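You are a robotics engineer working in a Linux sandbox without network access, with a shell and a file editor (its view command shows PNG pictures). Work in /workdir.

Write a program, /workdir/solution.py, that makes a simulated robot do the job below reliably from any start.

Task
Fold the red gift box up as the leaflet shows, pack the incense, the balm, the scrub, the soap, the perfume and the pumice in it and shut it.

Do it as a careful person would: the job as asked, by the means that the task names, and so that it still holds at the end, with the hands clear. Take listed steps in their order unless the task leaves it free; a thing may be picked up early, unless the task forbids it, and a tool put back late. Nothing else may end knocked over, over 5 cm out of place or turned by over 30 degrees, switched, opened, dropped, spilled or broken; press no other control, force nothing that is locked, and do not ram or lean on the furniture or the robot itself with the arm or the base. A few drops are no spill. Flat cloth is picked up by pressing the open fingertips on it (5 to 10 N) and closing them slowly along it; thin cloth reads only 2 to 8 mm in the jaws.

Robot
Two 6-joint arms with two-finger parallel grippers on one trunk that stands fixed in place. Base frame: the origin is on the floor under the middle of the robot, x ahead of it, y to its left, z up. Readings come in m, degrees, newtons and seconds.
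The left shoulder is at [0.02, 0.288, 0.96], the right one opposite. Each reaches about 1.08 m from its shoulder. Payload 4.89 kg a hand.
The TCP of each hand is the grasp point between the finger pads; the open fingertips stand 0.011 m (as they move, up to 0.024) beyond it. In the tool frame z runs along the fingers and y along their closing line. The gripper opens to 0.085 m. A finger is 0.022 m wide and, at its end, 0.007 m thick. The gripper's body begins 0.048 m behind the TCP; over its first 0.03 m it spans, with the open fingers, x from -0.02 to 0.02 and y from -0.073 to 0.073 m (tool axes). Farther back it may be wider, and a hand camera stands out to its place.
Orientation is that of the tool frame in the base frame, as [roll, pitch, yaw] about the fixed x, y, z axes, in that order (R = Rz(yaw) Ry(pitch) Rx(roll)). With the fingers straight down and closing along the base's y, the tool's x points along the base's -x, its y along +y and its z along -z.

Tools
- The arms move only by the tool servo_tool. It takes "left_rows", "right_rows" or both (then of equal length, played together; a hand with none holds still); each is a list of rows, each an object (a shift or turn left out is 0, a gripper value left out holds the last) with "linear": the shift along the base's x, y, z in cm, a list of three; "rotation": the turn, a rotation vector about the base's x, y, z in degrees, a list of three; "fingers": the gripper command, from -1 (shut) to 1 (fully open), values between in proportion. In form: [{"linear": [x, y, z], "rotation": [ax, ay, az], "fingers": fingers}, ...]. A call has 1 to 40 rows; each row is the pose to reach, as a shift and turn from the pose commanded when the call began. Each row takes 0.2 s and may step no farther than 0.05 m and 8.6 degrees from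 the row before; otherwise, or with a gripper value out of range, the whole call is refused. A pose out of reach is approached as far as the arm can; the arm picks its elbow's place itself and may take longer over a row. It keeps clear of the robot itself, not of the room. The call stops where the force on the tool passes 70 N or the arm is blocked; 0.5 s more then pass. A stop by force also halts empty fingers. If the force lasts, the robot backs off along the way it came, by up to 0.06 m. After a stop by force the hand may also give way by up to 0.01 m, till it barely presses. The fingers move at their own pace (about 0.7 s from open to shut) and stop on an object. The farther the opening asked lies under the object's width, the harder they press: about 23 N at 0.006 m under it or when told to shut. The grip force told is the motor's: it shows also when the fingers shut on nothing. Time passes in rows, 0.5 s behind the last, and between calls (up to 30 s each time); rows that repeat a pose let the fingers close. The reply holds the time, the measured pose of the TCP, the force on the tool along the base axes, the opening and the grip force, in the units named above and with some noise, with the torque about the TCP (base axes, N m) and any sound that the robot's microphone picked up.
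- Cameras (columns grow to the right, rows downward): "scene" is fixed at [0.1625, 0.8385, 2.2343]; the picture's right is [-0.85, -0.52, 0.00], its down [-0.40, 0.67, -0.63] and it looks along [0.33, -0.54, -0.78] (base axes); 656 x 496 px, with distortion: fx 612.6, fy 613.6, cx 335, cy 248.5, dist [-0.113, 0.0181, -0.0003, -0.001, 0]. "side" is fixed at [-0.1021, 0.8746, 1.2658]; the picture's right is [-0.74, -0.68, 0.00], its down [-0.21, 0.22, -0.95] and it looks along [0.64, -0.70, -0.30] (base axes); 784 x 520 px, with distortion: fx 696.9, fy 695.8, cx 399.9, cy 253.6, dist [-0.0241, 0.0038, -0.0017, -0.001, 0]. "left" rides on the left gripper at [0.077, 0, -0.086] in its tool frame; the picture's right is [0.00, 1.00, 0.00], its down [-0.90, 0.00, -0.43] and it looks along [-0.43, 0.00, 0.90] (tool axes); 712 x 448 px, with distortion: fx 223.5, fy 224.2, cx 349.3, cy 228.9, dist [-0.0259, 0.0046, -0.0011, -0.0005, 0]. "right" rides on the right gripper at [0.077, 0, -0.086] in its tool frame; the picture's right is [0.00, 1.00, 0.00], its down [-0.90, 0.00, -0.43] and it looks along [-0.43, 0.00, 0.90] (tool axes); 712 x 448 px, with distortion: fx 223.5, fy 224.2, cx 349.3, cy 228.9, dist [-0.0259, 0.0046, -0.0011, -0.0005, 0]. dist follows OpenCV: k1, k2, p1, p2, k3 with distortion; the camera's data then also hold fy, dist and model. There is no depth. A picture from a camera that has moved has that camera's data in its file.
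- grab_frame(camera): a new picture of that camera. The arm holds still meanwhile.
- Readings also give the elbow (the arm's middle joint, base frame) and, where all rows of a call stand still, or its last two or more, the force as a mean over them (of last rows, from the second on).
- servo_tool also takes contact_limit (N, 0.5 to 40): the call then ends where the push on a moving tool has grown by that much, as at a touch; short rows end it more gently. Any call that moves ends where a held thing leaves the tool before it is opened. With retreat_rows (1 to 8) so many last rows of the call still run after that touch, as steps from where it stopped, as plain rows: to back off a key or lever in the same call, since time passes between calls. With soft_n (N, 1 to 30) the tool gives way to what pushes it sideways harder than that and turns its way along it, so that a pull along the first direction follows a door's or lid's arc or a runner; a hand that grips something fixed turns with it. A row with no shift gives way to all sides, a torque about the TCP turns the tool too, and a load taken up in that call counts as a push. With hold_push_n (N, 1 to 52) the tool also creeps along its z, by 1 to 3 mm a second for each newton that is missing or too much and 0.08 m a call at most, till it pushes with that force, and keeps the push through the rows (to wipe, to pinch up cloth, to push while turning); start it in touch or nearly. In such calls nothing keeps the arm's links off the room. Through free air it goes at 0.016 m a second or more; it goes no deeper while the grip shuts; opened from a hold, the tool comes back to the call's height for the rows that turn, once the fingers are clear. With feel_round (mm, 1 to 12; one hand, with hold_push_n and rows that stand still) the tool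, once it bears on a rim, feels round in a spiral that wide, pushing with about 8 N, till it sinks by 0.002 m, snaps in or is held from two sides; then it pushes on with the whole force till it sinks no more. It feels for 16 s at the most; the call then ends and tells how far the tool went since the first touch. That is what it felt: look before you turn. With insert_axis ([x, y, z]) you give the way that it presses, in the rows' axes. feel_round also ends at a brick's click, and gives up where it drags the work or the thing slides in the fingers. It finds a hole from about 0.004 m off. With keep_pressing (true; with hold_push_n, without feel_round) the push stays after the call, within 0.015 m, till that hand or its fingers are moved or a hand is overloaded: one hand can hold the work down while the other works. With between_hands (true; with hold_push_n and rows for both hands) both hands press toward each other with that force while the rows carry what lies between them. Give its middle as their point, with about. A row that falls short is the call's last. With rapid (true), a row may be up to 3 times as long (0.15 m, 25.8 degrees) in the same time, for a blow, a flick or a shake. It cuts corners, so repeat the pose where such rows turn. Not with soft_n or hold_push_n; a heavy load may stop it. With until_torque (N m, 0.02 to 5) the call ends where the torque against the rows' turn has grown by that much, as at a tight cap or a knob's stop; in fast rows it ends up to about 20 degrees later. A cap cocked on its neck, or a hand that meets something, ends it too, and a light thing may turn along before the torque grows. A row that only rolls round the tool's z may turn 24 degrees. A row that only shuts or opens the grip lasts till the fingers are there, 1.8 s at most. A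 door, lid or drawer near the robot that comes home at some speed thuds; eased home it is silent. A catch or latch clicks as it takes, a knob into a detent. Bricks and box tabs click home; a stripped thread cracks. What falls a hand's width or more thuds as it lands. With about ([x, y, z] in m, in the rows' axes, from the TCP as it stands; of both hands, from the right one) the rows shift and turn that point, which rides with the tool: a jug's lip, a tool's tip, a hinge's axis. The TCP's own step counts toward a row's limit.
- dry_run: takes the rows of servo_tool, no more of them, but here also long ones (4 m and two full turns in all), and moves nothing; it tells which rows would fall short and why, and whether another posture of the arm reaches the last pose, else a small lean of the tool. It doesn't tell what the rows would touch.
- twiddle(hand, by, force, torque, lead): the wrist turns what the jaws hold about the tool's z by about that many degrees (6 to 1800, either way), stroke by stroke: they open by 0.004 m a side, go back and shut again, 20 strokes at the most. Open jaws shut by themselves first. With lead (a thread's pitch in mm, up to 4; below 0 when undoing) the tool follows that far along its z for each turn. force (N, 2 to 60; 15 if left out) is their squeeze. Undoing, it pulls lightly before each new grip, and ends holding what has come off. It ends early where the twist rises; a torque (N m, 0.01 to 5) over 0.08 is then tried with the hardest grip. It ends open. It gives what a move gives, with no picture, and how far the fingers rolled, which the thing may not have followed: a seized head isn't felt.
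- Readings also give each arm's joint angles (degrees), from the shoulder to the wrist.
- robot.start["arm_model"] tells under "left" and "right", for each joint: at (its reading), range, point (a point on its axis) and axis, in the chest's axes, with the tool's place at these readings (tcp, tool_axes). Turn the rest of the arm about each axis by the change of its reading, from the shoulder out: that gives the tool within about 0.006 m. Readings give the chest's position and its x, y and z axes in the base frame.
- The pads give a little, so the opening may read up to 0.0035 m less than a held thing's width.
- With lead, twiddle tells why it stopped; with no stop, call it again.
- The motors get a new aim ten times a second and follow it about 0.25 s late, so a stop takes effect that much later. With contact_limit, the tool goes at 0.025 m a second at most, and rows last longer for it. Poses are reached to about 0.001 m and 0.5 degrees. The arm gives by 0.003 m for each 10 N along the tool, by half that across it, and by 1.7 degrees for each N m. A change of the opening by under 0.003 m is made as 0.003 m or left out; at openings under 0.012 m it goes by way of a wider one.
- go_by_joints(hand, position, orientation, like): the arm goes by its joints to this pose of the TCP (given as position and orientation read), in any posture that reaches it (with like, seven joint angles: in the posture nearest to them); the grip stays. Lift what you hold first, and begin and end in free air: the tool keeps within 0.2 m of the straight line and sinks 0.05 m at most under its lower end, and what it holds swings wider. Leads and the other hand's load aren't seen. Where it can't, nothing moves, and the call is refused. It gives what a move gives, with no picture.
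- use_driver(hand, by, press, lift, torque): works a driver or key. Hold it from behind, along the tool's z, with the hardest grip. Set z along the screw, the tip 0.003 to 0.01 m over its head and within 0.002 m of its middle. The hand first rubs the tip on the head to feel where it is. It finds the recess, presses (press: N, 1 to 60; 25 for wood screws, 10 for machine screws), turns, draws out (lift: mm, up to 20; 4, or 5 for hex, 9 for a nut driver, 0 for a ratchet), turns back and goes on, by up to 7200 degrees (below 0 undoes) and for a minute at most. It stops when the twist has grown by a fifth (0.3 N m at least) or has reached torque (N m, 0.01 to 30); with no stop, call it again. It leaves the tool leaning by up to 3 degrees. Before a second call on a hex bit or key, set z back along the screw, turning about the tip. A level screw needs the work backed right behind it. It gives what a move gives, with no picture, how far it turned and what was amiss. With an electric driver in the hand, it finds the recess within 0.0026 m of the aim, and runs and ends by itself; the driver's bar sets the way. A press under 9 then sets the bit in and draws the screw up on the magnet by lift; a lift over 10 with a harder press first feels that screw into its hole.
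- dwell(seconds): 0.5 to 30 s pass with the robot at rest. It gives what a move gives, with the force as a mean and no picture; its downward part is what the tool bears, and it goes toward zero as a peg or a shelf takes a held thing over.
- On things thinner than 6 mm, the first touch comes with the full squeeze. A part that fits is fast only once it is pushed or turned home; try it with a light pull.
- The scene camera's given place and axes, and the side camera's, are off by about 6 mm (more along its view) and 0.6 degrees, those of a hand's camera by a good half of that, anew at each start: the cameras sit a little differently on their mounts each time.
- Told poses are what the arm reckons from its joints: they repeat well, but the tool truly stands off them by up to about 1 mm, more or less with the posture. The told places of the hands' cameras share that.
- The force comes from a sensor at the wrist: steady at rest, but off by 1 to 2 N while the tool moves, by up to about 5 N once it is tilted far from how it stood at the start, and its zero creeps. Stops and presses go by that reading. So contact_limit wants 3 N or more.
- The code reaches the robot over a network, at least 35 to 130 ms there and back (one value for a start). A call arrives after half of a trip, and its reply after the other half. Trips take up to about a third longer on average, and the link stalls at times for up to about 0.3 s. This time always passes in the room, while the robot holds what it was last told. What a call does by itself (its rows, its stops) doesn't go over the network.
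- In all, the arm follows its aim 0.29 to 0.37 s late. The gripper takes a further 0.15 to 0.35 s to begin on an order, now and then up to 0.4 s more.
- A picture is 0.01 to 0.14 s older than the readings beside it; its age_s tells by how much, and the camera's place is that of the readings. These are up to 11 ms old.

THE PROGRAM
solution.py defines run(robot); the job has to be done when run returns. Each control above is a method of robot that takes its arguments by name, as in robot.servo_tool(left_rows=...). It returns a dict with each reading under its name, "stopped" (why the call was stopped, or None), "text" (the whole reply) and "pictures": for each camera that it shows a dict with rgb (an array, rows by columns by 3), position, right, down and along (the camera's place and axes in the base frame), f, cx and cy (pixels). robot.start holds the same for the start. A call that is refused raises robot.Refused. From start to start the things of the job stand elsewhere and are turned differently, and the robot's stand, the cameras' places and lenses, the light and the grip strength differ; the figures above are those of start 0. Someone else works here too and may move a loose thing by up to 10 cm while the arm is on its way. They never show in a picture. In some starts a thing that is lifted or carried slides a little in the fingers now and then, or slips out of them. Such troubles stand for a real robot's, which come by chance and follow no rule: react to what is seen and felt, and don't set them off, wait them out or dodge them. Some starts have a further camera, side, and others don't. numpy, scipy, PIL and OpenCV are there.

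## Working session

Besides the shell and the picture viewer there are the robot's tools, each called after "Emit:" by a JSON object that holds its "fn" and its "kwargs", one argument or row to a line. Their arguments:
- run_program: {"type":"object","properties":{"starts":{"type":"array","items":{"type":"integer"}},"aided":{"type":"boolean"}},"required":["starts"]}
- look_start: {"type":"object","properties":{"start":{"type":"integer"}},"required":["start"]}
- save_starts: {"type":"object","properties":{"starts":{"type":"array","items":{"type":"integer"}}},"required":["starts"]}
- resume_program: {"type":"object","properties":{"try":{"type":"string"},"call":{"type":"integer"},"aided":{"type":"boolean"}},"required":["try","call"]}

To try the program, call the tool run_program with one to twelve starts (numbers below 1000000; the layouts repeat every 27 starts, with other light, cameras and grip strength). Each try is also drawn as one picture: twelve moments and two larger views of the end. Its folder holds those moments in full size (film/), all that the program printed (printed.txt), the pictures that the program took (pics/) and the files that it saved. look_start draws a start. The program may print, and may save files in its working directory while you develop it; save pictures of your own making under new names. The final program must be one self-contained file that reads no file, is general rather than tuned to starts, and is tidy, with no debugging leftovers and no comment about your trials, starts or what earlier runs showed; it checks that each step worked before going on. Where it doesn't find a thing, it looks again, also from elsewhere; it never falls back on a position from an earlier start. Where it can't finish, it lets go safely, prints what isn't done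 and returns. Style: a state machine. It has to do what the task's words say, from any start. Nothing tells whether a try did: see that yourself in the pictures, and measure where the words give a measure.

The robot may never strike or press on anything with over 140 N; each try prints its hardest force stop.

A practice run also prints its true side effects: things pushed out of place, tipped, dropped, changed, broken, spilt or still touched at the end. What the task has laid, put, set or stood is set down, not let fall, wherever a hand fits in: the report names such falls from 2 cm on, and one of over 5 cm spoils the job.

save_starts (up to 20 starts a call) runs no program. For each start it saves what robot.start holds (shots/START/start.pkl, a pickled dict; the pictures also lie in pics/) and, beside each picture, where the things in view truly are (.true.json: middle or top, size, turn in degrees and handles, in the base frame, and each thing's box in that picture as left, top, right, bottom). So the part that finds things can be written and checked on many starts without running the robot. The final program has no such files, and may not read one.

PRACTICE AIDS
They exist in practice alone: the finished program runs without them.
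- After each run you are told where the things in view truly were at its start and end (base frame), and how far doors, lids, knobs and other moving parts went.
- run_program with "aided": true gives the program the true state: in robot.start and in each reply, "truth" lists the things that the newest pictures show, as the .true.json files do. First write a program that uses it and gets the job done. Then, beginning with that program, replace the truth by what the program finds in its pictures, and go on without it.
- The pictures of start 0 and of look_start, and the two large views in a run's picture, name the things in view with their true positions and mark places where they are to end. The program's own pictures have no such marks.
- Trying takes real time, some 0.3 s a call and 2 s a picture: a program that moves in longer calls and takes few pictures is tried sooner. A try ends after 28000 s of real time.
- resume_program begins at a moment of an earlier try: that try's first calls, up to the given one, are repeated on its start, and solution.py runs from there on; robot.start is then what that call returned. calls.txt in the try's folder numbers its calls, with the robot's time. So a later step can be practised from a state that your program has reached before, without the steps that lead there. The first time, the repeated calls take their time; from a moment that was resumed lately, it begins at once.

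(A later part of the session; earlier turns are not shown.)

Emit:
{"fn": "run_program", "kwargs": {
  "starts": [246,247,248,249,250,251,252,253,254,255,256,257]
}}

```text
start 246: the program ran to its end; ended at 1058 s after 458 calls; force stops 0; side effects: none; picture: runs/062_start246/film.png
truly, at the start (base frame, m): red gift box middle [0.755, 0.047, 0.741], turned -175.0 degrees; incense middle [1.02, 0.349, 0.751], turned 4.0 degrees; red gift box inside top [0.755, 0.045, 0.743], turned -175.0 degrees; balm middle [0.828, 0.366, 0.751], turned 72.0 degrees; scrub middle [0.908, 0.261, 0.751], turned 23.0 degrees; soap middle [0.93, -0.348, 0.75], turned -129.0 degrees; perfume middle [0.732, -0.415, 0.751], turned -44.0 degrees; pumice middle [0.83, -0.407, 0.749], turned -4.0 degrees; red gift box right front ear middle [0.62, 0.143, 0.741], turned to -0.0 degrees (shut 90.0, open 0.0); red gift box right lid wing middle [0.658, -0.173, 0.741], turned to 0.0 degrees (shut 90.0, open 0.0); red gift box inner wall middle [0.741, 0.208, 0.741], turned to -0.0 degrees (shut 90.0, open 0.0); red gift box wall top middle [0.743, 0.181, 0.741], turned to -0.0 degrees (shut 90.0, open 0.0); red gift box front wall middle [0.746, 0.153, 0.741], turned to -0.0 degrees (shut 90.0, open 0.0); red gift box right back ear middle [0.639, -0.069, 0.741], turned to 0.0 degrees (shut 90.0, open 0.0); red gift box right side middle [0.629, 0.036, 0.741], turned to 0.0 degrees (shut 90.0, open 0.0); red gift box lid middle [0.773, -0.159, 0.741], turned to 0.0 degrees (shut 90.0, open 0.0)
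truly, at the end (base frame, m): red gift box middle [0.754, 0.04, 0.741], turned -180.0 degrees; incense middle [0.808, 0.018, 0.754], turned -177.0 degrees; red gift box inside top [0.754, 0.038, 0.743], turned -180.0 degrees; balm middle [0.754, 0.01, 0.754], turned -108.0 degrees; scrub middle [0.699, 0.018, 0.754], turned -156.0 degrees; soap middle [0.802, 0.075, 0.753], turned -90.0 degrees; perfume middle [0.753, 0.071, 0.754], turned 91.0 degrees; pumice middle [0.703, 0.075, 0.752], turned 90.0 degrees; red gift box wall top middle [0.754, 0.118, 0.79], turned to 92.2 degrees (shut 90.0, open 0.0); red gift box front wall middle [0.754, 0.122, 0.766], turned to 89.4 degrees (shut 90.0, open 0.0); red gift box lid flap middle [0.754, 0.11, 0.77], turned to 87.0 degrees (shut 90.0, open 0.0); red gift box right front ear middle [0.682, 0.118, 0.766], turned to 89.6 degrees (shut 90.0, open 0.0); red gift box inner wall middle [0.754, 0.115, 0.766], turned to 86.9 degrees (shut 90.0, open 0.0); red gift box left front ear middle [0.826, 0.118, 0.766], turned to 89.6 degrees (shut 90.0, open 0.0)
truly, parts that move: red gift box right front ear turns from 90 (shut) to 0 (open) degrees: -0 at the start, -32.3 to 166.6 on the way, 89.6 at the end; red gift box right lid wing turns from 90 (shut) to 0 (open) degrees: 0 at the start, 0 to 172 on the way, 89.8 at the end; red gift box inner wall turns from 90 (shut) to 0 (open) degrees: -0 at the start, -0 to 111.2 on the way, 86.9 at the end; red gift box wall top turns from 90 (shut) to 0 (open) degrees: -0 at the start, -0 to 94.9 on the way, 92.2 at the end; red gift box front wall turns from 90 (shut) to 0 (open) degrees: -0 at the start, -0 to 91 on the way, 89.4 at the end; red gift box right back ear turns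 from 90 (shut) to 0 (open) degrees: 0 at the start, -32.2 to 167.7 on the way, 89.4 at the end; red gift box right side turns from 90 (shut) to 0 (open) degrees: 0 at the start, 0 to 148.5 on the way, 89.7 at the end; red gift box lid turns from 90 (shut) to 0 (open) degrees: 0 at the start, -0.8 to 92.6 on the way, 92.6 at the end
Trouble in packing the six things: the incense is not between the fingers
Done: the box is folded, packed and shut.

start 247: the program ran to its end; ended at 1152 s after 481 calls; force stops 0; side effects: none; picture: runs/062_start247/film.png
truly, at the start (base frame, m): red gift box middle [0.766, -0.008, 0.741], turned -168.0 degrees; incense middle [0.945, 0.393, 0.751], turned 78.0 degrees; red gift box inside top [0.766, -0.01, 0.743], turned -168.0 degrees; balm middle [0.704, 0.368, 0.751], turned 164.0 degrees; scrub middle [0.882, 0.305, 0.751], turned 5.0 degrees; soap middle [0.675, -0.335, 0.75], turned 0.0 degrees; perfume middle [0.701, -0.469, 0.751], turned 62.0 degrees; pumice middle [0.936, -0.386, 0.749], turned -43.0 degrees; red gift box inner wall middle [0.732, 0.15, 0.741], turned to 0.0 degrees (shut 90.0, open 0.0); red gift box wall top middle [0.738, 0.123, 0.741], turned to -0.0 degrees (shut 90.0, open 0.0); red gift box right front ear middle [0.62, 0.071, 0.741], turned to -0.0 degrees (shut 90.0, open 0.0); red gift box right lid wing middle [0.696, -0.238, 0.741], turned to 0.0 degrees (shut 90.0, open 0.0); red gift box front wall middle [0.744, 0.096, 0.741], turned to -0.0 degrees (shut 90.0, open 0.0); red gift box right back ear middle [0.664, -0.138, 0.741], turned to 0.0 degrees (shut 90.0, open 0.0); red gift box left front ear middle [0.867, 0.123, 0.741], turned to -0.0 degrees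 (shut 90.0, open 0.0); red gift box lid middle [0.808, -0.211, 0.741], turned to 0.0 degrees (shut 90.0, open 0.0)
truly, at the end (base frame, m): red gift box middle [0.754, 0.041, 0.741], turned 180.0 degrees; incense middle [0.808, 0.018, 0.754], turned -102.0 degrees; red gift box inside top [0.754, 0.039, 0.743], turned 180.0 degrees; balm middle [0.753, 0.01, 0.754], turned -17.0 degrees; scrub middle [0.699, 0.019, 0.754], turned -175.0 degrees; soap middle [0.803, 0.075, 0.753], turned 90.0 degrees; perfume middle [0.755, 0.072, 0.754], turned 89.0 degrees; pumice middle [0.706, 0.075, 0.752], turned 90.0 degrees; red gift box wall top middle [0.754, 0.119, 0.79], turned to 90.7 degrees (shut 90.0, open 0.0); red gift box front wall middle [0.754, 0.123, 0.766], turned to 89.4 degrees (shut 90.0, open 0.0); red gift box lid flap middle [0.754, 0.111, 0.77], turned to 86.9 degrees (shut 90.0, open 0.0); red gift box right front ear middle [0.682, 0.119, 0.766], turned to 89.6 degrees (shut 90.0, open 0.0); red gift box inner wall middle [0.754, 0.116, 0.766], turned to 88.4 degrees (shut 90.0, open 0.0); red gift box left front ear middle [0.826, 0.119, 0.766], turned to 89.6 degrees (shut 90.0, open 0.0)
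truly, parts that move: red gift box inner wall turns from 90 (shut) to 0 (open) degrees: 0 at the start, 0 to 111.2 on the way, 88.4 at the end; red gift box wall top turns from 90 (shut) to 0 (open) degrees: -0 at the start, -0 to 94.9 on the way, 90.7 at the end; red gift box right front ear turns from 90 (shut) to 0 (open) degrees: -0 at the start, -31.5 to 167.9 on the way, 89.6 at the end; red gift box right lid wing turns from 90 (shut) to 0 (open) degrees: 0 at the start, 0 to 172 on the way, 91.4 at the end; red gift box front wall turns from 90 (shut) to 0 (open) degrees: -0 at the start, -0.1 to 90.7 on the way, 89.4 at the end; red gift box right back ear turns from 90 (shut) to 0 (open) degrees: 0 at the start, -31.5 to 167.4 on the way, 89.4 at the end; red gift box left front ear turns from 90 (shut) to 0 (open) degrees: -0 at the start, -20.4 to 167 on the way, 89.6 at the end; red gift box lid turns from 90 (shut) to 0 (open) degrees: 0 at the start, -0.7 to 92.7 on the way, 92.7 at the end
Trouble in raising the back wall: the box lies away from its place
Done: the box is folded, packed and shut.

start 248: the program ran to its end; ended at 1114 s after 480 calls; force stops 0; side effects: none; picture: runs/062_start248/film.png
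truly, at the start (base frame, m): red gift box middle [0.772, -0.075, 0.741], turned -179.0 degrees; incense middle [0.772, 0.184, 0.751], turned 31.0 degrees; red gift box inside top [0.772, -0.077, 0.743], turned -179.0 degrees; balm middle [0.659, 0.251, 0.751], turned -18.0 degrees; scrub middle [0.75, 0.316, 0.751], turned -98.0 degrees; soap middle [0.645, -0.472, 0.75], turned -19.0 degrees; perfume middle [0.742, -0.459, 0.751], turned 146.0 degrees; pumice middle [0.8, -0.557, 0.749], turned 115.0 degrees; red gift box right front ear middle [0.643, 0.029, 0.741], turned to -0.0 degrees (shut 90.0, open 0.0); red gift box lid flap middle [0.779, -0.379, 0.741], turned to 0.0 degrees (shut 90.0, open 0.0); red gift box right lid wing middle [0.661, -0.288, 0.741], turned to 0.0 degrees (shut 90.0, open 0.0); red gift box lid middle [0.777, -0.282, 0.741], turned to 0.0 degrees (shut 90.0, open 0.0); red gift box inner wall middle [0.768, 0.087, 0.741], turned to -0.0 degrees (shut 90.0, open 0.0); red gift box wall top middle [0.769, 0.059, 0.741], turned to -0.0 degrees (shut 90.0, open 0.0); red gift box front wall middle [0.769, 0.031, 0.741], turned to -0.0 degrees (shut 90.0, open 0.0); red gift box right side middle [0.646, -0.078, 0.741], turned to 0.0 degrees (shut 90.0, open 0.0)
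truly, at the end (base frame, m): red gift box middle [0.701, 0.037, 0.741], turned -180.0 degrees; incense middle [0.756, 0.014, 0.754], turned -149.0 degrees; red gift box inside top [0.701, 0.036, 0.743], turned -180.0 degrees; balm middle [0.702, 0.006, 0.754], turned 161.0 degrees; scrub middle [0.646, 0.014, 0.754], turned 82.0 degrees; soap middle [0.749, 0.072, 0.753], turned 90.0 degrees; perfume middle [0.7, 0.07, 0.754], turned -90.0 degrees; pumice middle [0.651, 0.071, 0.752], turned -90.0 degrees; red gift box wall top middle [0.7, 0.116, 0.79], turned to 90.8 degrees (shut 90.0, open 0.0); red gift box front wall middle [0.7, 0.119, 0.766], turned to 89.4 degrees (shut 90.0, open 0.0); red gift box lid flap middle [0.7, 0.107, 0.77], turned to 86.9 degrees (shut 90.0, open 0.0); red gift box inner wall middle [0.7, 0.112, 0.766], turned to 88.3 degrees (shut 90.0, open 0.0); red gift box left front ear middle [0.772, 0.116, 0.766], turned to 89.6 degrees (shut 90.0, open 0.0); red gift box right front ear middle [0.628, 0.115, 0.766], turned to 89.6 degrees (shut 90.0, open 0.0)
truly, parts that move: red gift box right front ear turns from 90 (shut) to 0 (open) degrees: -0 at the start, -32.4 to 167.5 on the way, 89.6 at the end; red gift box lid flap turns from 90 (shut) to 0 (open) degrees: 0 at the start, 0 to 102.8 on the way, 86.9 at the end; red gift box right lid wing turns from 90 (shut) to 0 (open) degrees: 0 at the start, 0 to 172 on the way, 89.8 at the end; red gift box lid turns from 90 (shut) to 0 (open) degrees: 0 at the start, -0.7 to 92.7 on the way, 92.7 at the end; red gift box inner wall turns from 90 (shut) to 0 (open) degrees: -0 at the start, -0 to 111.6 on the way, 88.3 at the end; red gift box wall top turns from 90 (shut) to 0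 (open) degrees: -0 at the start, -0.3 to 95.1 on the way, 90.8 at the end; red gift box front wall turns from 90 (shut) to 0 (open) degrees: -0 at the start, -0 to 90.6 on the way, 89.4 at the end; red gift box right side turns from 90 (shut) to 0 (open) degrees: 0 at the start, 0 to 148.5 on the way, 89.5 at the end
Trouble in raising the back wall: the box lies away from its place
Done: the box is folded, packed and shut.

start 249: the program ran to its end; ended at 1208 s after 501 calls; force stops 0; side effects: none; picture: runs/062_start249/film.png
truly, at the start (base frame, m): red gift box middle [0.77, 0.029, 0.741], turned -174.0 degrees; incense middle [0.711, 0.275, 0.751], turned -124.0 degrees; red gift box inside top [0.77, 0.027, 0.743], turned -174.0 degrees; balm middle [0.9, 0.316, 0.751], turned -28.0 degrees; scrub middle [0.995, 0.362, 0.751], turned -37.0 degrees; soap middle [0.997, -0.175, 0.75], turned -170.0 degrees; perfume middle [0.829, -0.348, 0.751], turned -114.0 degrees; pumice middle [0.94, -0.325, 0.749], turned 89.0 degrees; red gift box right lid wing middle [0.676, -0.192, 0.741], turned to 0.0 degrees (shut 90.0, open 0.0); red gift box lid flap middle [0.8, -0.273, 0.741], turned to 0.0 degrees (shut 90.0, open 0.0); red gift box lid middle [0.79, -0.177, 0.741], turned to 0.0 degrees (shut 90.0, open 0.0); red gift box right back ear middle [0.655, -0.089, 0.741], turned to 0.0 degrees (shut 90.0, open 0.0); red gift box back wall middle [0.78, -0.077, 0.741], turned to -0.0 degrees (shut 90.0, open 0.0); red gift box right side middle [0.644, 0.016, 0.741], turned to 0.0 degrees (shut 90.0, open 0.0); red gift box left lid wing middle [0.906, -0.169, 0.741], turned to 0.0 degrees (shut 90.0, open 0.0); red gift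 box left back ear middle [0.906, -0.064, 0.741], turned to 0.0 degrees (shut 90.0, open 0.0)
truly, at the end (base frame, m): red gift box middle [0.753, 0.04, 0.741], turned -180.0 degrees; incense middle [0.806, 0.016, 0.754], turned 56.0 degrees; red gift box inside top [0.753, 0.038, 0.743], turned -180.0 degrees; balm middle [0.753, 0.008, 0.754], turned 152.0 degrees; scrub middle [0.698, 0.015, 0.754], turned 83.0 degrees; soap middle [0.997, -0.175, 0.75], turned -170.0 degrees; perfume middle [0.839, -0.389, 0.751], turned -114.0 degrees; pumice middle [0.94, -0.325, 0.749], turned 89.0 degrees; red gift box lid flap middle [0.754, -0.221, 0.861], turned to 52.0 degrees (shut 90.0, open 0.0); red gift box right lid wing middle [0.657, -0.145, 0.821], turned to 91.4 degrees (shut 90.0, open 0.0); red gift box lid middle [0.753, -0.151, 0.803], turned to -0.7 degrees (shut 90.0, open 0.0); red gift box left lid wing middle [0.85, -0.145, 0.821], turned to 92.2 degrees (shut 90.0, open 0.0); red gift box wall top middle [0.753, 0.118, 0.79], turned to 91.7 degrees (shut 90.0, open 0.0); red gift box front wall middle [0.753, 0.122, 0.766], turned to 89.4 degrees (shut 90.0, open 0.0); red gift box right front ear middle [0.68, 0.118, 0.766], turned to 89.6 degrees (shut 90.0, open 0.0); red gift box inner wall middle [0.753, 0.114, 0.766], turned to 87.5 degrees (shut 90.0, open 0.0)
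truly, parts that move: red gift box right lid wing turns from 90 (shut) to 0 (open) degrees: 0 at the start, 0 to 172 on the way, 91.4 at the end; red gift box lid flap turns from 90 (shut) to 0 (open) degrees: 0 at the start, 0 to 103.8 on the way, 52 at the end; red gift box lid turns from 90 (shut) to 0 (open) degrees: 0 at the start, -0.7 to 0.1 on the way, -0.7 at the end; red gift box right back ear turns from 90 (shut) to 0 (open) degrees: 0 at the start, -30.1 to 165.7 on the way, 86.4 at the end; red gift box back wall turns from 90 (shut) to 0 (open) degrees: -0 at the start, -0.1 to 87.7 on the way, 29.9 at the end; red gift box right side turns from 90 (shut) to 0 (open) degrees: 0 at the start, 0 to 147.9 on the way, 89.6 at the end; red gift box left lid wing turns from 90 (shut) to 0 (open) degrees: 0 at the start, 0 to 172 on the way, 92.2 at the end; red gift box left back ear turns from 90 (shut) to 0 (open) degrees: 0 at the start, -20.4 to 168.5 on the way, 87.6 at the end
Trouble in packing the six things: stopped in row 14 (left hand): the held thing left the tool; the commanded pose is now the measured one
Trouble in packing the six things: the soap can't be reached
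Trouble in packing the six things: the soap can't be reached
Trouble in packing the six things: the soap can't be reached
Trouble in packing the six things: the soap can't be reached
Trouble in packing the six things: the soap can't be reached
Trouble in packing the six things: the soap can't be reached
Trouble in packing the six things: the soap can't be reached
Trouble in packing the six things: the soap can't be reached
Not done: packing the six things; checking that nothing is left out; shutting the lid. Packed: incense, balm, scrub.

start 250: the program ran to its end; ended at 1217 s after 508 calls; force stops 0; side effects: none; picture: runs/062_start250/film.png
truly, at the start (base frame, m): red gift box middle [0.815, -0.179, 0.741], turned -166.0 degrees; incense middle [0.722, 0.241, 0.751], turned -93.0 degrees; red gift box inside top [0.816, -0.181, 0.743], turned -166.0 degrees; balm middle [0.836, 0.18, 0.751], turned -24.0 degrees; scrub middle [0.931, 0.117, 0.751], turned -1.0 degrees; soap middle [0.756, -0.56, 0.75], turned 129.0 degrees; perfume middle [0.921, -0.574, 0.751], turned 175.0 degrees; pumice middle [0.634, -0.37, 0.749], turned -2.0 degrees; door middle [-0.05, -0.772, 0.999], turned to 0.0 degrees (shut 0.0, open 100.0); red gift box right front ear middle [0.668, -0.105, 0.741], turned to -0.0 degrees (shut 90.0, open 0.0); red gift box inner wall middle [0.777, -0.022, 0.741], turned to -0.0 degrees (shut 90.0, open 0.0); red gift box wall top middle [0.784, -0.049, 0.741], turned to -0.0 degrees (shut 90.0, open 0.0); red gift box front wall middle [0.79, -0.076, 0.741], turned to -0.0 degrees (shut 90.0, open 0.0)
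truly, at the end (base frame, m): red gift box middle [0.701, 0.041, 0.741], turned 180.0 degrees; incense middle [0.756, 0.018, 0.754], turned 84.0 degrees; red gift box inside top [0.701, 0.039, 0.743], turned 180.0 degrees; balm middle [0.701, 0.011, 0.754], turned 155.0 degrees; scrub middle [0.646, 0.019, 0.754], turned 179.0 degrees; soap middle [0.751, 0.076, 0.753], turned -91.0 degrees; perfume middle [0.701, 0.073, 0.754], turned -91.0 degrees; pumice middle [0.652, 0.074, 0.752], turned -90.0 degrees; red gift box wall top middle [0.702, 0.119, 0.79], turned to 91.1 degrees (shut 90.0, open 0.0); red gift box front wall middle [0.702, 0.122, 0.766], turned to 89.4 degrees (shut 90.0, open 0.0); red gift box lid flap middle [0.701, 0.111, 0.77], turned to 86.9 degrees (shut 90.0, open 0.0); red gift box inner wall middle [0.701, 0.115, 0.766], turned to 88.0 degrees (shut 90.0, open 0.0); red gift box left front ear middle [0.773, 0.119, 0.765], turned to 89.6 degrees (shut 90.0, open 0.0); red gift box right front ear middle [0.629, 0.119, 0.766], turned to 89.6 degrees (shut 90.0, open 0.0)
truly, parts that move: door turns from 0 (shut) to 100 (open) degrees: 0 at the start, 0 to 0 on the way, 0 at the end; red gift box right front ear turns from 90 (shut) to 0 (open) degrees: -0 at the start, -34.2 to 167.5 on the way, 89.6 at the end; red gift box inner wall turns from 90 (shut) to 0 (open) degrees: -0 at the start, -0 to 110.8 on the way, 88 at the end; red gift box wall top turns from 90 (shut) to 0 (open) degrees: -0 at the start, -0.1 to 95 on the way, 91.1 at the end; red gift box front wall turns from 90 (shut) to 0 (open) degrees: -0 at the start, -0 to 91 on the way, 89.4 at the end; red gift box right back ear turns from 90 (shut) to 0 (open) degrees: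 0 at the start, -34.1 to 166.8 on the way, 89.4 at the end; red gift box right side turns from 90 (shut) to 0 (open) degrees: 0 at the start, 0 to 149 on the way, 89.6 at the end; red gift box right lid wing turns from 90 (shut) to 0 (open) degrees: 0 at the start, 0 to 172 on the way, 91.2 at the end
Trouble in moving things out of the box's way: the pumice is not where it was
Trouble in packing the six things: the soap is not between the fingers
Done: the box is folded, packed and shut.

start 251: the program ran to its end; ended at 1151 s after 502 calls; force stops 0; side effects: none; picture: runs/062_start251/film.png
truly, at the start (base frame, m): red gift box middle [0.776, -0.087, 0.741], turned -25.0 degrees; incense middle [0.662, 0.143, 0.751], turned -117.0 degrees; red gift box inside top [0.777, -0.085, 0.743], turned -25.0 degrees; balm middle [0.773, 0.338, 0.751], turned 97.0 degrees; scrub middle [0.951, 0.249, 0.751], turned 89.0 degrees; soap middle [0.876, -0.48, 0.75], turned 102.0 degrees; perfume middle [0.71, -0.438, 0.751], turned -9.0 degrees; pumice middle [0.873, -0.356, 0.749], turned 62.0 degrees; red gift box left back ear middle [0.706, 0.062, 0.741], turned to 0.0 degrees (shut 90.0, open 0.0); red gift box left lid wing middle [0.759, 0.153, 0.741], turned to 0.0 degrees (shut 90.0, open 0.0); red gift box left side middle [0.661, -0.034, 0.741], turned to 0.0 degrees (shut 90.0, open 0.0); red gift box inner wall middle [0.709, -0.234, 0.741], turned to -0.0 degrees (shut 90.0, open 0.0); red gift box left front ear middle [0.617, -0.132, 0.741], turned to -0.0 degrees (shut 90.0, open 0.0); red gift box wall top middle [0.72, -0.209, 0.741], turned to -0.0 degrees (shut 90.0, open 0.0); red gift box front wall middle [0.732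, -0.184, 0.741], turned to -0.0 degrees (shut 90.0, open 0.0); red gift box back wall middle [0.82, 0.01, 0.741], turned to -0.0 degrees (shut 90.0, open 0.0)
truly, at the end (base frame, m): red gift box middle [0.701, -0.041, 0.741], turned 0.0 degrees; incense middle [0.755, -0.017, 0.754], turned -117.0 degrees; red gift box inside top [0.701, -0.039, 0.743], turned 0.0 degrees; balm middle [0.7, -0.01, 0.754], turned 99.0 degrees; scrub middle [0.643, -0.018, 0.754], turned 89.0 degrees; soap middle [0.748, -0.073, 0.753], turned 90.0 degrees; perfume middle [0.7, -0.071, 0.754], turned -90.0 degrees; pumice middle [0.65, -0.075, 0.752], turned -90.0 degrees; red gift box wall top middle [0.701, -0.119, 0.79], turned to 91.1 degrees (shut 90.0, open 0.0); red gift box front wall middle [0.701, -0.122, 0.766], turned to 89.4 degrees (shut 90.0, open 0.0); red gift box lid flap middle [0.701, -0.111, 0.77], turned to 86.9 degrees (shut 90.0, open 0.0); red gift box inner wall middle [0.701, -0.115, 0.766], turned to 88.1 degrees (shut 90.0, open 0.0); red gift box right front ear middle [0.772, -0.119, 0.766], turned to 89.6 degrees (shut 90.0, open 0.0); red gift box left front ear middle [0.628, -0.119, 0.766], turned to 89.6 degrees (shut 90.0, open 0.0)
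truly, parts that move: red gift box left back ear turns from 90 (shut) to 0 (open) degrees: 0 at the start, -30.3 to 167.4 on the way, 89.4 at the end; red gift box left lid wing turns from 90 (shut) to 0 (open) degrees: 0 at the start, -0.6 to 172 on the way, 89.7 at the end; red gift box left side turns from 90 (shut) to 0 (open) degrees: 0 at the start, 0 to 148 on the way, 89.5 at the end; red gift box inner wall turns from 90 (shut) to 0 (open) degrees: -0 at the start, -0 to 111.3 on the way, 88.1 at the end; red gift box left front ear turns from 90 (shut) to 0 (open) degrees: -0 at the start, -30.3 to 168.1 on the way, 89.6 at the end; red gift box wall top turns from 90 (shut) to 0 (open) degrees: -0 at the start, -0 to 95 on the way, 91.1 at the end; red gift box front wall turns from 90 (shut) to 0 (open) degrees: -0 at the start, -0.1 to 90.6 on the way, 89.4 at the end; red gift box back wall turns from 90 (shut) to 0 (open) degrees: -0 at the start, -0 to 90.5 on the way, 87.4 at the end
Trouble in raising the back wall: the box lies away from its place
Done: the box is folded, packed and shut.

start 252: the program ran to its end; ended at 1098 s after 484 calls; force stops 0; side effects: none; picture: runs/062_start252/film.png
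truly, at the start (base frame, m): red gift box middle [0.806, -0.019, 0.741], turned 150.0 degrees; incense middle [0.683, 0.325, 0.751], turned -57.0 degrees; red gift box inside top [0.806, -0.02, 0.743], turned 150.0 degrees; balm middle [0.983, 0.338, 0.751], turned 30.0 degrees; scrub middle [0.874, 0.262, 0.751], turned 32.0 degrees; soap middle [0.728, -0.485, 0.75], turned -75.0 degrees; perfume middle [0.627, -0.371, 0.751], turned -7.0 degrees; pumice middle [0.811, -0.415, 0.749], turned 91.0 degrees; red gift box lid flap middle [0.656, -0.283, 0.741], turned to 0.0 degrees (shut 90.0, open 0.0); red gift box lid middle [0.704, -0.199, 0.741], turned to 0.0 degrees (shut 90.0, open 0.0); red gift box left lid wing middle [0.803, -0.259, 0.741], turned to 0.0 degrees (shut 90.0, open 0.0); red gift box right lid wing middle [0.602, -0.144, 0.741], turned to 0.0 degrees (shut 90.0, open 0.0); red gift box right front ear middle [0.75, 0.137, 0.741], turned to -0.0 degrees (shut 90.0, open 0.0); red gift box back wall middle [0.754, -0.111, 0.741], turned to -0.0 degrees (shut 90.0, open 0.0); red gift box right side middle [0.697, 0.044, 0.741], turned to 0.0 degrees (shut 90.0, open 0.0); red gift box left back ear middle [0.864, -0.173, 0.741], turned to 0.0 degrees (shut 90.0, open 0.0)
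truly, at the end (base frame, m): red gift box middle [0.703, 0.04, 0.741], turned 180.0 degrees; incense middle [0.757, 0.019, 0.754], turned 122.0 degrees; red gift box inside top [0.703, 0.039, 0.743], turned 180.0 degrees; balm middle [0.703, 0.01, 0.754], turned -150.0 degrees; scrub middle [0.649, 0.019, 0.754], turned -148.0 degrees; soap middle [0.752, 0.077, 0.753], turned 90.0 degrees; perfume middle [0.702, 0.075, 0.754], turned 90.0 degrees; pumice middle [0.653, 0.075, 0.752], turned 91.0 degrees; red gift box wall top middle [0.703, 0.119, 0.79], turned to 91.1 degrees (shut 90.0, open 0.0); red gift box front wall middle [0.703, 0.122, 0.766], turned to 89.4 degrees (shut 90.0, open 0.0); red gift box lid flap middle [0.703, 0.111, 0.77], turned to 86.9 degrees (shut 90.0, open 0.0); red gift box inner wall middle [0.703, 0.115, 0.766], turned to 88.0 degrees (shut 90.0, open 0.0); red gift box left front ear middle [0.774, 0.119, 0.766], turned to 89.6 degrees (shut 90.0, open 0.0); red gift box right front ear middle [0.63, 0.119, 0.766], turned to 89.6 degrees (shut 90.0, open 0.0)
truly, parts that move: red gift box lid flap turns from 90 (shut) to 0 (open) degrees: 0 at the start, 0 to 107 on the way, 86.9 at the end; red gift box lid turns from 90 (shut) to 0 (open) degrees: 0 at the start, -0.8 to 92.7 on the way, 92.7 at the end; red gift box left lid wing turns from 90 (shut) to 0 (open) degrees: 0 at the start, 0 to 172 on the way, 91.4 at the end; red gift box right lid wing turns from 90 (shut) to 0 (open) degrees: 0 at the start, 0 to 172 on the way, 90.7 at the end; red gift box right front ear turns from 90 (shut) to 0 (open) degrees: -0 at the start, -32.3 to 166.4 on the way, 89.6 at the end; red gift box back wall turns from 90 (shut) to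 0 (open) degrees: -0 at the start, -0.1 to 90.5 on the way, 87.4 at the end; red gift box right side turns from 90 (shut) to 0 (open) degrees: 0 at the start, -0.2 to 148.5 on the way, 89.6 at the end; red gift box left back ear turns from 90 (shut) to 0 (open) degrees: 0 at the start, -19.1 to 169.1 on the way, 89.5 at the end
Done: the box is folded, packed and shut.

start 253: the program ran to its end; ended at 1073 s after 449 calls; force stops 0; side effects: none; picture: runs/062_start253/film.png
truly, at the start (base frame, m): red gift box middle [0.757, -0.048, 0.741], turned -178.0 degrees; incense middle [0.99, 0.283, 0.751], turned -175.0 degrees; red gift box inside top [0.757, -0.05, 0.743], turned -178.0 degrees; balm middle [0.769, 0.198, 0.751], turned 155.0 degrees; scrub middle [0.847, 0.362, 0.751], turned -80.0 degrees; soap middle [0.67, -0.426, 0.75], turned 157.0 degrees; perfume middle [0.789, -0.487, 0.751], turned -99.0 degrees; pumice middle [1.013, -0.375, 0.749], turned 123.0 degrees; red gift box inner wall middle [0.752, 0.113, 0.741], turned to -0.0 degrees (shut 90.0, open 0.0); red gift box lid flap middle [0.767, -0.352, 0.741], turned to 0.0 degrees (shut 90.0, open 0.0); red gift box wall top middle [0.753, 0.086, 0.741], turned to -0.0 degrees (shut 90.0, open 0.0); red gift box right front ear middle [0.628, 0.055, 0.741], turned to -0.0 degrees (shut 90.0, open 0.0); red gift box right lid wing middle [0.648, -0.262, 0.741], turned to 0.0 degrees (shut 90.0, open 0.0); red gift box front wall middle [0.754, 0.058, 0.741], turned to -0.0 degrees (shut 90.0, open 0.0); red gift box lid middle [0.764, -0.255, 0.741], turned to 0.0 degrees (shut 90.0, open 0.0); red gift box right side middle [0.631, -0.052, 0.741], turned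 to 0.0 degrees (shut 90.0, open 0.0)
truly, at the end (base frame, m): red gift box middle [0.753, 0.04, 0.741], turned 180.0 degrees; incense middle [0.812, 0.017, 0.754], turned -176.0 degrees; red gift box inside top [0.753, 0.038, 0.743], turned 180.0 degrees; balm middle [0.754, 0.009, 0.754], turned -26.0 degrees; scrub middle [0.7, 0.017, 0.754], turned 99.0 degrees; soap middle [0.803, 0.075, 0.753], turned -89.0 degrees; perfume middle [0.753, 0.071, 0.754], turned -90.0 degrees; pumice middle [0.704, 0.073, 0.752], turned 90.0 degrees; red gift box wall top middle [0.753, 0.119, 0.79], turned to 91.2 degrees (shut 90.0, open 0.0); red gift box front wall middle [0.753, 0.122, 0.766], turned to 89.4 degrees (shut 90.0, open 0.0); red gift box lid flap middle [0.753, 0.11, 0.77], turned to 86.9 degrees (shut 90.0, open 0.0); red gift box right front ear middle [0.681, 0.119, 0.766], turned to 89.6 degrees (shut 90.0, open 0.0); red gift box inner wall middle [0.753, 0.115, 0.766], turned to 88.0 degrees (shut 90.0, open 0.0); red gift box left front ear middle [0.825, 0.118, 0.766], turned to 89.6 degrees (shut 90.0, open 0.0)
truly, parts that move: red gift box inner wall turns from 90 (shut) to 0 (open) degrees: -0 at the start, -0 to 111.5 on the way, 88 at the end; red gift box lid flap turns from 90 (shut) to 0 (open) degrees: 0 at the start, 0 to 103.2 on the way, 86.9 at the end; red gift box wall top turns from 90 (shut) to 0 (open) degrees: -0 at the start, -0 to 95 on the way, 91.2 at the end; red gift box right front ear turns from 90 (shut) to 0 (open) degrees: -0 at the start, -31.4 to 168.1 on the way, 89.6 at the end; red gift box right lid wing turns from 90 (shut) to 0 (open) degrees: 0 at the start, 0 to 172 on the way, 91.2 at the end; red gift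 box front wall turns from 90 (shut) to 0 (open) degrees: -0 at the start, -0.1 to 90.6 on the way, 89.4 at the end; red gift box lid turns from 90 (shut) to 0 (open) degrees: 0 at the start, -0.7 to 92.7 on the way, 92.7 at the end; red gift box right side turns from 90 (shut) to 0 (open) degrees: 0 at the start, 0 to 148.3 on the way, 89.5 at the end
Done: the box is folded, packed and shut.

start 254: the program ran to its end; ended at 1185 s after 515 calls; force stops 0; side effects: none; picture: runs/062_start254/film.png
truly, at the start (base frame, m): red gift box middle [0.809, 0.114, 0.741], turned 160.0 degrees; incense middle [0.8, 0.36, 0.751], turned -167.0 degrees; red gift box inside top [0.809, 0.113, 0.743], turned 160.0 degrees; balm middle [0.992, 0.28, 0.751], turned 6.0 degrees; scrub middle [0.861, 0.445, 0.751], turned -105.0 degrees; soap middle [0.78, -0.459, 0.75], turned 3.0 degrees; perfume middle [0.682, -0.259, 0.751], turned 59.0 degrees; pumice middle [0.942, -0.424, 0.749], turned -123.0 degrees; red gift box lid flap middle [0.705, -0.171, 0.741], turned to 0.0 degrees (shut 90.0, open 0.0); red gift box right front ear middle [0.728, 0.259, 0.741], turned to -0.0 degrees (shut 90.0, open 0.0); red gift box right side middle [0.691, 0.158, 0.741], turned to 0.0 degrees (shut 90.0, open 0.0); red gift box left lid wing middle [0.846, -0.123, 0.741], turned to 0.0 degrees (shut 90.0, open 0.0); red gift box inner wall middle [0.865, 0.266, 0.741], turned to -0.0 degrees (shut 90.0, open 0.0); red gift box lid middle [0.738, -0.08, 0.741], turned to 0.0 degrees (shut 90.0, open 0.0); red gift box wall top middle [0.856, 0.24, 0.741], turned to -0.0 degrees (shut 90.0, open 0.0); red gift box front wall middle [0.846, 0.214, 0.741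], turned to -0.0 degrees (shut 90.0, open 0.0)
truly, at the end (base frame, m): red gift box middle [0.753, 0.04, 0.741], turned 180.0 degrees; incense middle [0.81, 0.017, 0.754], turned 13.0 degrees; red gift box inside top [0.753, 0.038, 0.743], turned 180.0 degrees; balm middle [0.756, 0.009, 0.754], turned -174.0 degrees; scrub middle [0.7, 0.018, 0.754], turned 74.0 degrees; soap middle [0.805, 0.075, 0.753], turned -91.0 degrees; perfume middle [0.757, 0.07, 0.754], turned 90.0 degrees; pumice middle [0.706, 0.075, 0.752], turned -91.0 degrees; red gift box wall top middle [0.754, 0.118, 0.79], turned to 91.1 degrees (shut 90.0, open 0.0); red gift box front wall middle [0.754, 0.122, 0.766], turned to 89.4 degrees (shut 90.0, open 0.0); red gift box lid flap middle [0.754, 0.11, 0.77], turned to 87.0 degrees (shut 90.0, open 0.0); red gift box right front ear middle [0.681, 0.119, 0.766], turned to 89.6 degrees (shut 90.0, open 0.0); red gift box inner wall middle [0.754, 0.115, 0.766], turned to 88.1 degrees (shut 90.0, open 0.0); red gift box left front ear middle [0.826, 0.118, 0.766], turned to 89.6 degrees (shut 90.0, open 0.0)
truly, parts that move: red gift box lid flap turns from 90 (shut) to 0 (open) degrees: 0 at the start, 0 to 103.9 on the way, 87 at the end; red gift box right front ear turns from 90 (shut) to 0 (open) degrees: -0 at the start, -30.5 to 166.8 on the way, 89.6 at the end; red gift box right side turns from 90 (shut) to 0 (open) degrees: 0 at the start, 0 to 148.1 on the way, 89.5 at the end; red gift box left lid wing turns from 90 (shut) to 0 (open) degrees: 0 at the start, 0 to 172 on the way, 90.4 at the end; red gift box inner wall turns from 90 (shut) to 0 (open) degrees: -0 at the start, -0 to 110.7 on the way, 88.1 at the end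; red gift box lid turns from 90 (shut) to 0 (open) degrees: 0 at the start, -0.7 to 92.6 on the way, 92.6 at the end; red gift box wall top turns from 90 (shut) to 0 (open) degrees: -0 at the start, -0 to 95 on the way, 91.1 at the end; red gift box front wall turns from 90 (shut) to 0 (open) degrees: -0 at the start, -0 to 90.5 on the way, 89.4 at the end
Trouble in packing the six things: stopped in row 4 (right hand): the held thing left the tool; the commanded pose is now the measured one
Done: the box is folded, packed and shut.

start 255: the program ran to its end; ended at 1131 s after 493 calls; force stops 0; side effects: none; picture: runs/062_start255/film.png
truly, at the start (base frame, m): red gift box middle [0.79, 0.013, 0.741], turned 172.0 degrees; incense middle [0.667, 0.267, 0.751], turned 55.0 degrees; red gift box inside top [0.79, 0.011, 0.743], turned 172.0 degrees; balm middle [0.867, 0.275, 0.751], turned -132.0 degrees; scrub middle [0.829, 0.376, 0.751], turned -58.0 degrees; soap middle [0.63, -0.366, 0.75], turned 133.0 degrees; perfume middle [0.947, -0.225, 0.751], turned -126.0 degrees; pumice middle [0.757, -0.391, 0.749], turned -38.0 degrees; red gift box lid flap middle [0.746, -0.288, 0.741], turned to 0.0 degrees (shut 90.0, open 0.0); red gift box lid middle [0.76, -0.192, 0.741], turned to 0.0 degrees (shut 90.0, open 0.0); red gift box right lid wing middle [0.645, -0.179, 0.741], turned to 0.0 degrees (shut 90.0, open 0.0); red gift box left lid wing middle [0.874, -0.212, 0.741], turned to 0.0 degrees (shut 90.0, open 0.0); red gift box back wall middle [0.775, -0.092, 0.741], turned to -0.0 degrees (shut 90.0, open 0.0); red gift box right back ear middle [0.65, -0.074, 0.741], turned to 0.0 degrees (shut 90.0, open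 0.0); red gift box right front ear middle [0.681, 0.137, 0.741], turned to -0.0 degrees (shut 90.0, open 0.0); red gift box left back ear middle [0.899, -0.11, 0.741], turned to 0.0 degrees (shut 90.0, open 0.0)
truly, at the end (base frame, m): red gift box middle [0.701, 0.039, 0.741], turned -180.0 degrees; incense middle [0.754, 0.016, 0.754], turned -124.0 degrees; red gift box inside top [0.701, 0.037, 0.743], turned -180.0 degrees; balm middle [0.7, 0.007, 0.754], turned 48.0 degrees; scrub middle [0.645, 0.015, 0.754], turned 123.0 degrees; soap middle [0.749, 0.072, 0.753], turned -90.0 degrees; perfume middle [0.7, 0.069, 0.754], turned -89.0 degrees; pumice middle [0.651, 0.071, 0.752], turned 90.0 degrees; red gift box wall top middle [0.701, 0.117, 0.79], turned to 90.9 degrees (shut 90.0, open 0.0); red gift box front wall middle [0.701, 0.12, 0.766], turned to 89.4 degrees (shut 90.0, open 0.0); red gift box lid flap middle [0.701, 0.109, 0.77], turned to 86.9 degrees (shut 90.0, open 0.0); red gift box inner wall middle [0.701, 0.113, 0.766], turned to 88.3 degrees (shut 90.0, open 0.0); red gift box left front ear middle [0.773, 0.117, 0.766], turned to 89.6 degrees (shut 90.0, open 0.0); red gift box right front ear middle [0.628, 0.117, 0.766], turned to 89.6 degrees (shut 90.0, open 0.0)
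truly, parts that move: red gift box lid flap turns from 90 (shut) to 0 (open) degrees: 0 at the start, 0 to 107.4 on the way, 86.9 at the end; red gift box lid turns from 90 (shut) to 0 (open) degrees: 0 at the start, -0.7 to 92.8 on the way, 92.8 at the end; red gift box right lid wing turns from 90 (shut) to 0 (open) degrees: 0 at the start, 0 to 172 on the way, 90.2 at the end; red gift box left lid wing turns from 90 (shut) to 0 (open) degrees: 0 at the start, 0 to 172 on the way, 91.6 at the end; red gift box back wall turns from 90 (shut) to 0 (open) degrees: -0 at the start, -0 to 90.5 on the way, 87.4 at the end; red gift box right back ear turns from 90 (shut) to 0 (open) degrees: 0 at the start, -32.3 to 166.6 on the way, 89.4 at the end; red gift box right front ear turns from 90 (shut) to 0 (open) degrees: -0 at the start, -32.3 to 168.7 on the way, 89.6 at the end; red gift box left back ear turns from 90 (shut) to 0 (open) degrees: 0 at the start, -19.2 to 168.5 on the way, 89.5 at the end
Trouble in raising the back wall: the box lies away from its place
Trouble in packing the six things: stopped in row 7 (right hand): the held thing left the tool; the commanded pose is now the measured one
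Done: the box is folded, packed and shut.

start 256: the program ran to its end; ended at 1133 s after 485 calls; force stops 0; side effects: none; picture: runs/062_start256/film.png
truly, at the start (base frame, m): red gift box middle [0.768, -0.119, 0.741], turned 4.0 degrees; incense middle [0.764, 0.436, 0.751], turned -51.0 degrees; red gift box inside top [0.768, -0.117, 0.743], turned 4.0 degrees; balm middle [0.65, 0.372, 0.751], turned 130.0 degrees; scrub middle [0.877, 0.357, 0.751], turned -42.0 degrees; soap middle [0.632, -0.355, 0.75], turned 7.0 degrees; perfume middle [0.792, -0.351, 0.751], turned 33.0 degrees; pumice middle [1.004, -0.407, 0.749], turned -124.0 degrees; red gift box left front ear middle [0.649, -0.234, 0.741], turned to -0.0 degrees (shut 90.0, open 0.0); red gift box left side middle [0.642, -0.127, 0.741], turned to 0.0 degrees (shut 90.0, open 0.0); red gift box wall top middle [0.777, -0.253, 0.741], turned to -0.0 degrees (shut 90.0, open 0.0); red gift box inner wall middle [0.779, -0.28, 0.741], turned to -0.0 degrees (shut 90.0, open 0.0); red gift box front wall middle [0.775, -0.225, 0.741], turned to -0.0 degrees (shut 90.0, open 0.0); red gift box lid flap middle [0.748, 0.184, 0.741], turned to 0.0 degrees (shut 90.0, open 0.0); red gift box left lid wing middle [0.639, 0.083, 0.741], turned to 0.0 degrees (shut 90.0, open 0.0); red gift box left back ear middle [0.635, -0.022, 0.741], turned to 0.0 degrees (shut 90.0, open 0.0)
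truly, at the end (base frame, m): red gift box middle [0.701, -0.041, 0.741], turned 0.0 degrees; incense middle [0.755, -0.019, 0.754], turned -51.0 degrees; red gift box inside top [0.701, -0.04, 0.743], turned 0.0 degrees; balm middle [0.701, -0.011, 0.754], turned 131.0 degrees; scrub middle [0.645, -0.019, 0.754], turned -41.0 degrees; soap middle [0.749, -0.076, 0.753], turned -90.0 degrees; perfume middle [0.7, -0.073, 0.754], turned -89.0 degrees; pumice middle [0.652, -0.077, 0.752], turned 90.0 degrees; red gift box wall top middle [0.7, -0.12, 0.79], turned to 91.2 degrees (shut 90.0, open 0.0); red gift box front wall middle [0.7, -0.123, 0.766], turned to 89.4 degrees (shut 90.0, open 0.0); red gift box lid flap middle [0.701, -0.112, 0.77], turned to 86.9 degrees (shut 90.0, open 0.0); red gift box inner wall middle [0.7, -0.116, 0.766], turned to 87.9 degrees (shut 90.0, open 0.0); red gift box right front ear middle [0.773, -0.12, 0.766], turned to 89.6 degrees (shut 90.0, open 0.0); red gift box left front ear middle [0.628, -0.12, 0.766], turned to 89.6 degrees (shut 90.0, open 0.0)
truly, parts that move: red gift box left front ear turns from 90 (shut) to 0 (open) degrees: -0 at the start, -32.2 to 166.1 on the way, 89.6 at the end; red gift box left side turns from 90 (shut) to 0 (open) degrees: 0 at the start, 0 to 148.5 on the way, 89.5 at the end; red gift box wall top turns from 90 (shut) to 0 (open) degrees: -0 at the start, -0 to 95 on the way, 91.2 at the end; red gift box inner wall turns from 90 (shut) to 0 (open) degrees: -0 at the start, -0 to 111.6 on the way, 87.9 at the end; red gift box front wall turns from 90 (shut) to 0 (open) degrees: -0 at the start, -0 to 90.5 on the way, 89.4 at the end; red gift box lid flap turns from 90 (shut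) to 0 (open) degrees: 0 at the start, 0 to 103.9 on the way, 86.9 at the end; red gift box left lid wing turns from 90 (shut) to 0 (open) degrees: 0 at the start, 0 to 172 on the way, 90 at the end; red gift box left back ear turns from 90 (shut) to 0 (open) degrees: 0 at the start, -32.1 to 167.2 on the way, 89.4 at the end
Done: the box is folded, packed and shut.

start 257: the program ran to its end; ended at 1151 s after 492 calls; force stops 0; side effects: none; picture: runs/062_start257/film.png
truly, at the start (base frame, m): red gift box middle [0.785, 0.004, 0.741], turned -169.0 degrees; incense middle [0.863, 0.314, 0.751], turned 130.0 degrees; red gift box inside top [0.786, 0.002, 0.743], turned -169.0 degrees; balm middle [0.695, 0.3, 0.751], turned 11.0 degrees; scrub middle [0.77, 0.268, 0.751], turned 143.0 degrees; soap middle [0.786, -0.415, 0.75], turned -86.0 degrees; perfume middle [0.651, -0.388, 0.751], turned 168.0 degrees; pumice middle [1.039, -0.283, 0.749], turned 81.0 degrees; red gift box right front ear middle [0.641, 0.084, 0.741], turned to -0.0 degrees (shut 90.0, open 0.0); red gift box inner wall middle [0.754, 0.162, 0.741], turned to -0.0 degrees (shut 90.0, open 0.0); red gift box right back ear middle [0.683, -0.125, 0.741], turned to 0.0 degrees (shut 90.0, open 0.0); red gift box wall top middle [0.759, 0.135, 0.741], turned to -0.0 degrees (shut 90.0, open 0.0); red gift box right lid wing middle [0.713, -0.225, 0.741], turned to 0.0 degrees (shut 90.0, open 0.0); red gift box right side middle [0.662, -0.021, 0.741], turned to 0.0 degrees (shut 90.0, open 0.0); red gift box front wall middle [0.764, 0.108, 0.741], turned to -0.0 degrees (shut 90.0, open 0.0); red gift box back wall middle [0.806, -0.1, 0.741], turned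 to -0.0 degrees (shut 90.0, open 0.0)
truly, at the end (base frame, m): red gift box middle [0.699, 0.041, 0.741], turned 180.0 degrees; incense middle [0.753, 0.02, 0.754], turned -50.0 degrees; red gift box inside top [0.699, 0.04, 0.743], turned 180.0 degrees; balm middle [0.697, 0.013, 0.754], turned -170.0 degrees; scrub middle [0.643, 0.02, 0.754], turned -37.0 degrees; soap middle [0.748, 0.077, 0.753], turned 90.0 degrees; perfume middle [0.698, 0.074, 0.754], turned -90.0 degrees; pumice middle [0.649, 0.077, 0.752], turned -90.0 degrees; red gift box wall top middle [0.699, 0.12, 0.79], turned to 91.0 degrees (shut 90.0, open 0.0); red gift box front wall middle [0.699, 0.123, 0.766], turned to 89.4 degrees (shut 90.0, open 0.0); red gift box lid flap middle [0.699, 0.111, 0.77], turned to 86.8 degrees (shut 90.0, open 0.0); red gift box inner wall middle [0.699, 0.116, 0.766], turned to 88.1 degrees (shut 90.0, open 0.0); red gift box left front ear middle [0.771, 0.119, 0.766], turned to 89.6 degrees (shut 90.0, open 0.0); red gift box right front ear middle [0.626, 0.12, 0.766], turned to 89.6 degrees (shut 90.0, open 0.0)
truly, parts that move: red gift box right front ear turns from 90 (shut) to 0 (open) degrees: -0 at the start, -30 to 167.3 on the way, 89.6 at the end; red gift box inner wall turns from 90 (shut) to 0 (open) degrees: -0 at the start, -0 to 110.8 on the way, 88.1 at the end; red gift box right back ear turns from 90 (shut) to 0 (open) degrees: 0 at the start, -30 to 165.4 on the way, 89.4 at the end; red gift box wall top turns from 90 (shut) to 0 (open) degrees: -0 at the start, -0 to 95 on the way, 91 at the end; red gift box right lid wing turns from 90 (shut) to 0 (open) degrees: 0 at the start, 0 to 172 on the way, 90.5 at the end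; red gift box right side turns from 90 (shut) to 0 (open) degrees: 0 at the start, 0 to 147.9 on the way, 89.5 at the end; red gift box front wall turns from 90 (shut) to 0 (open) degrees: -0 at the start, -0.1 to 90.8 on the way, 89.4 at the end; red gift box back wall turns from 90 (shut) to 0 (open) degrees: -0 at the start, -0 to 90.5 on the way, 87.4 at the end
Done: the box is folded, packed and shut.
```

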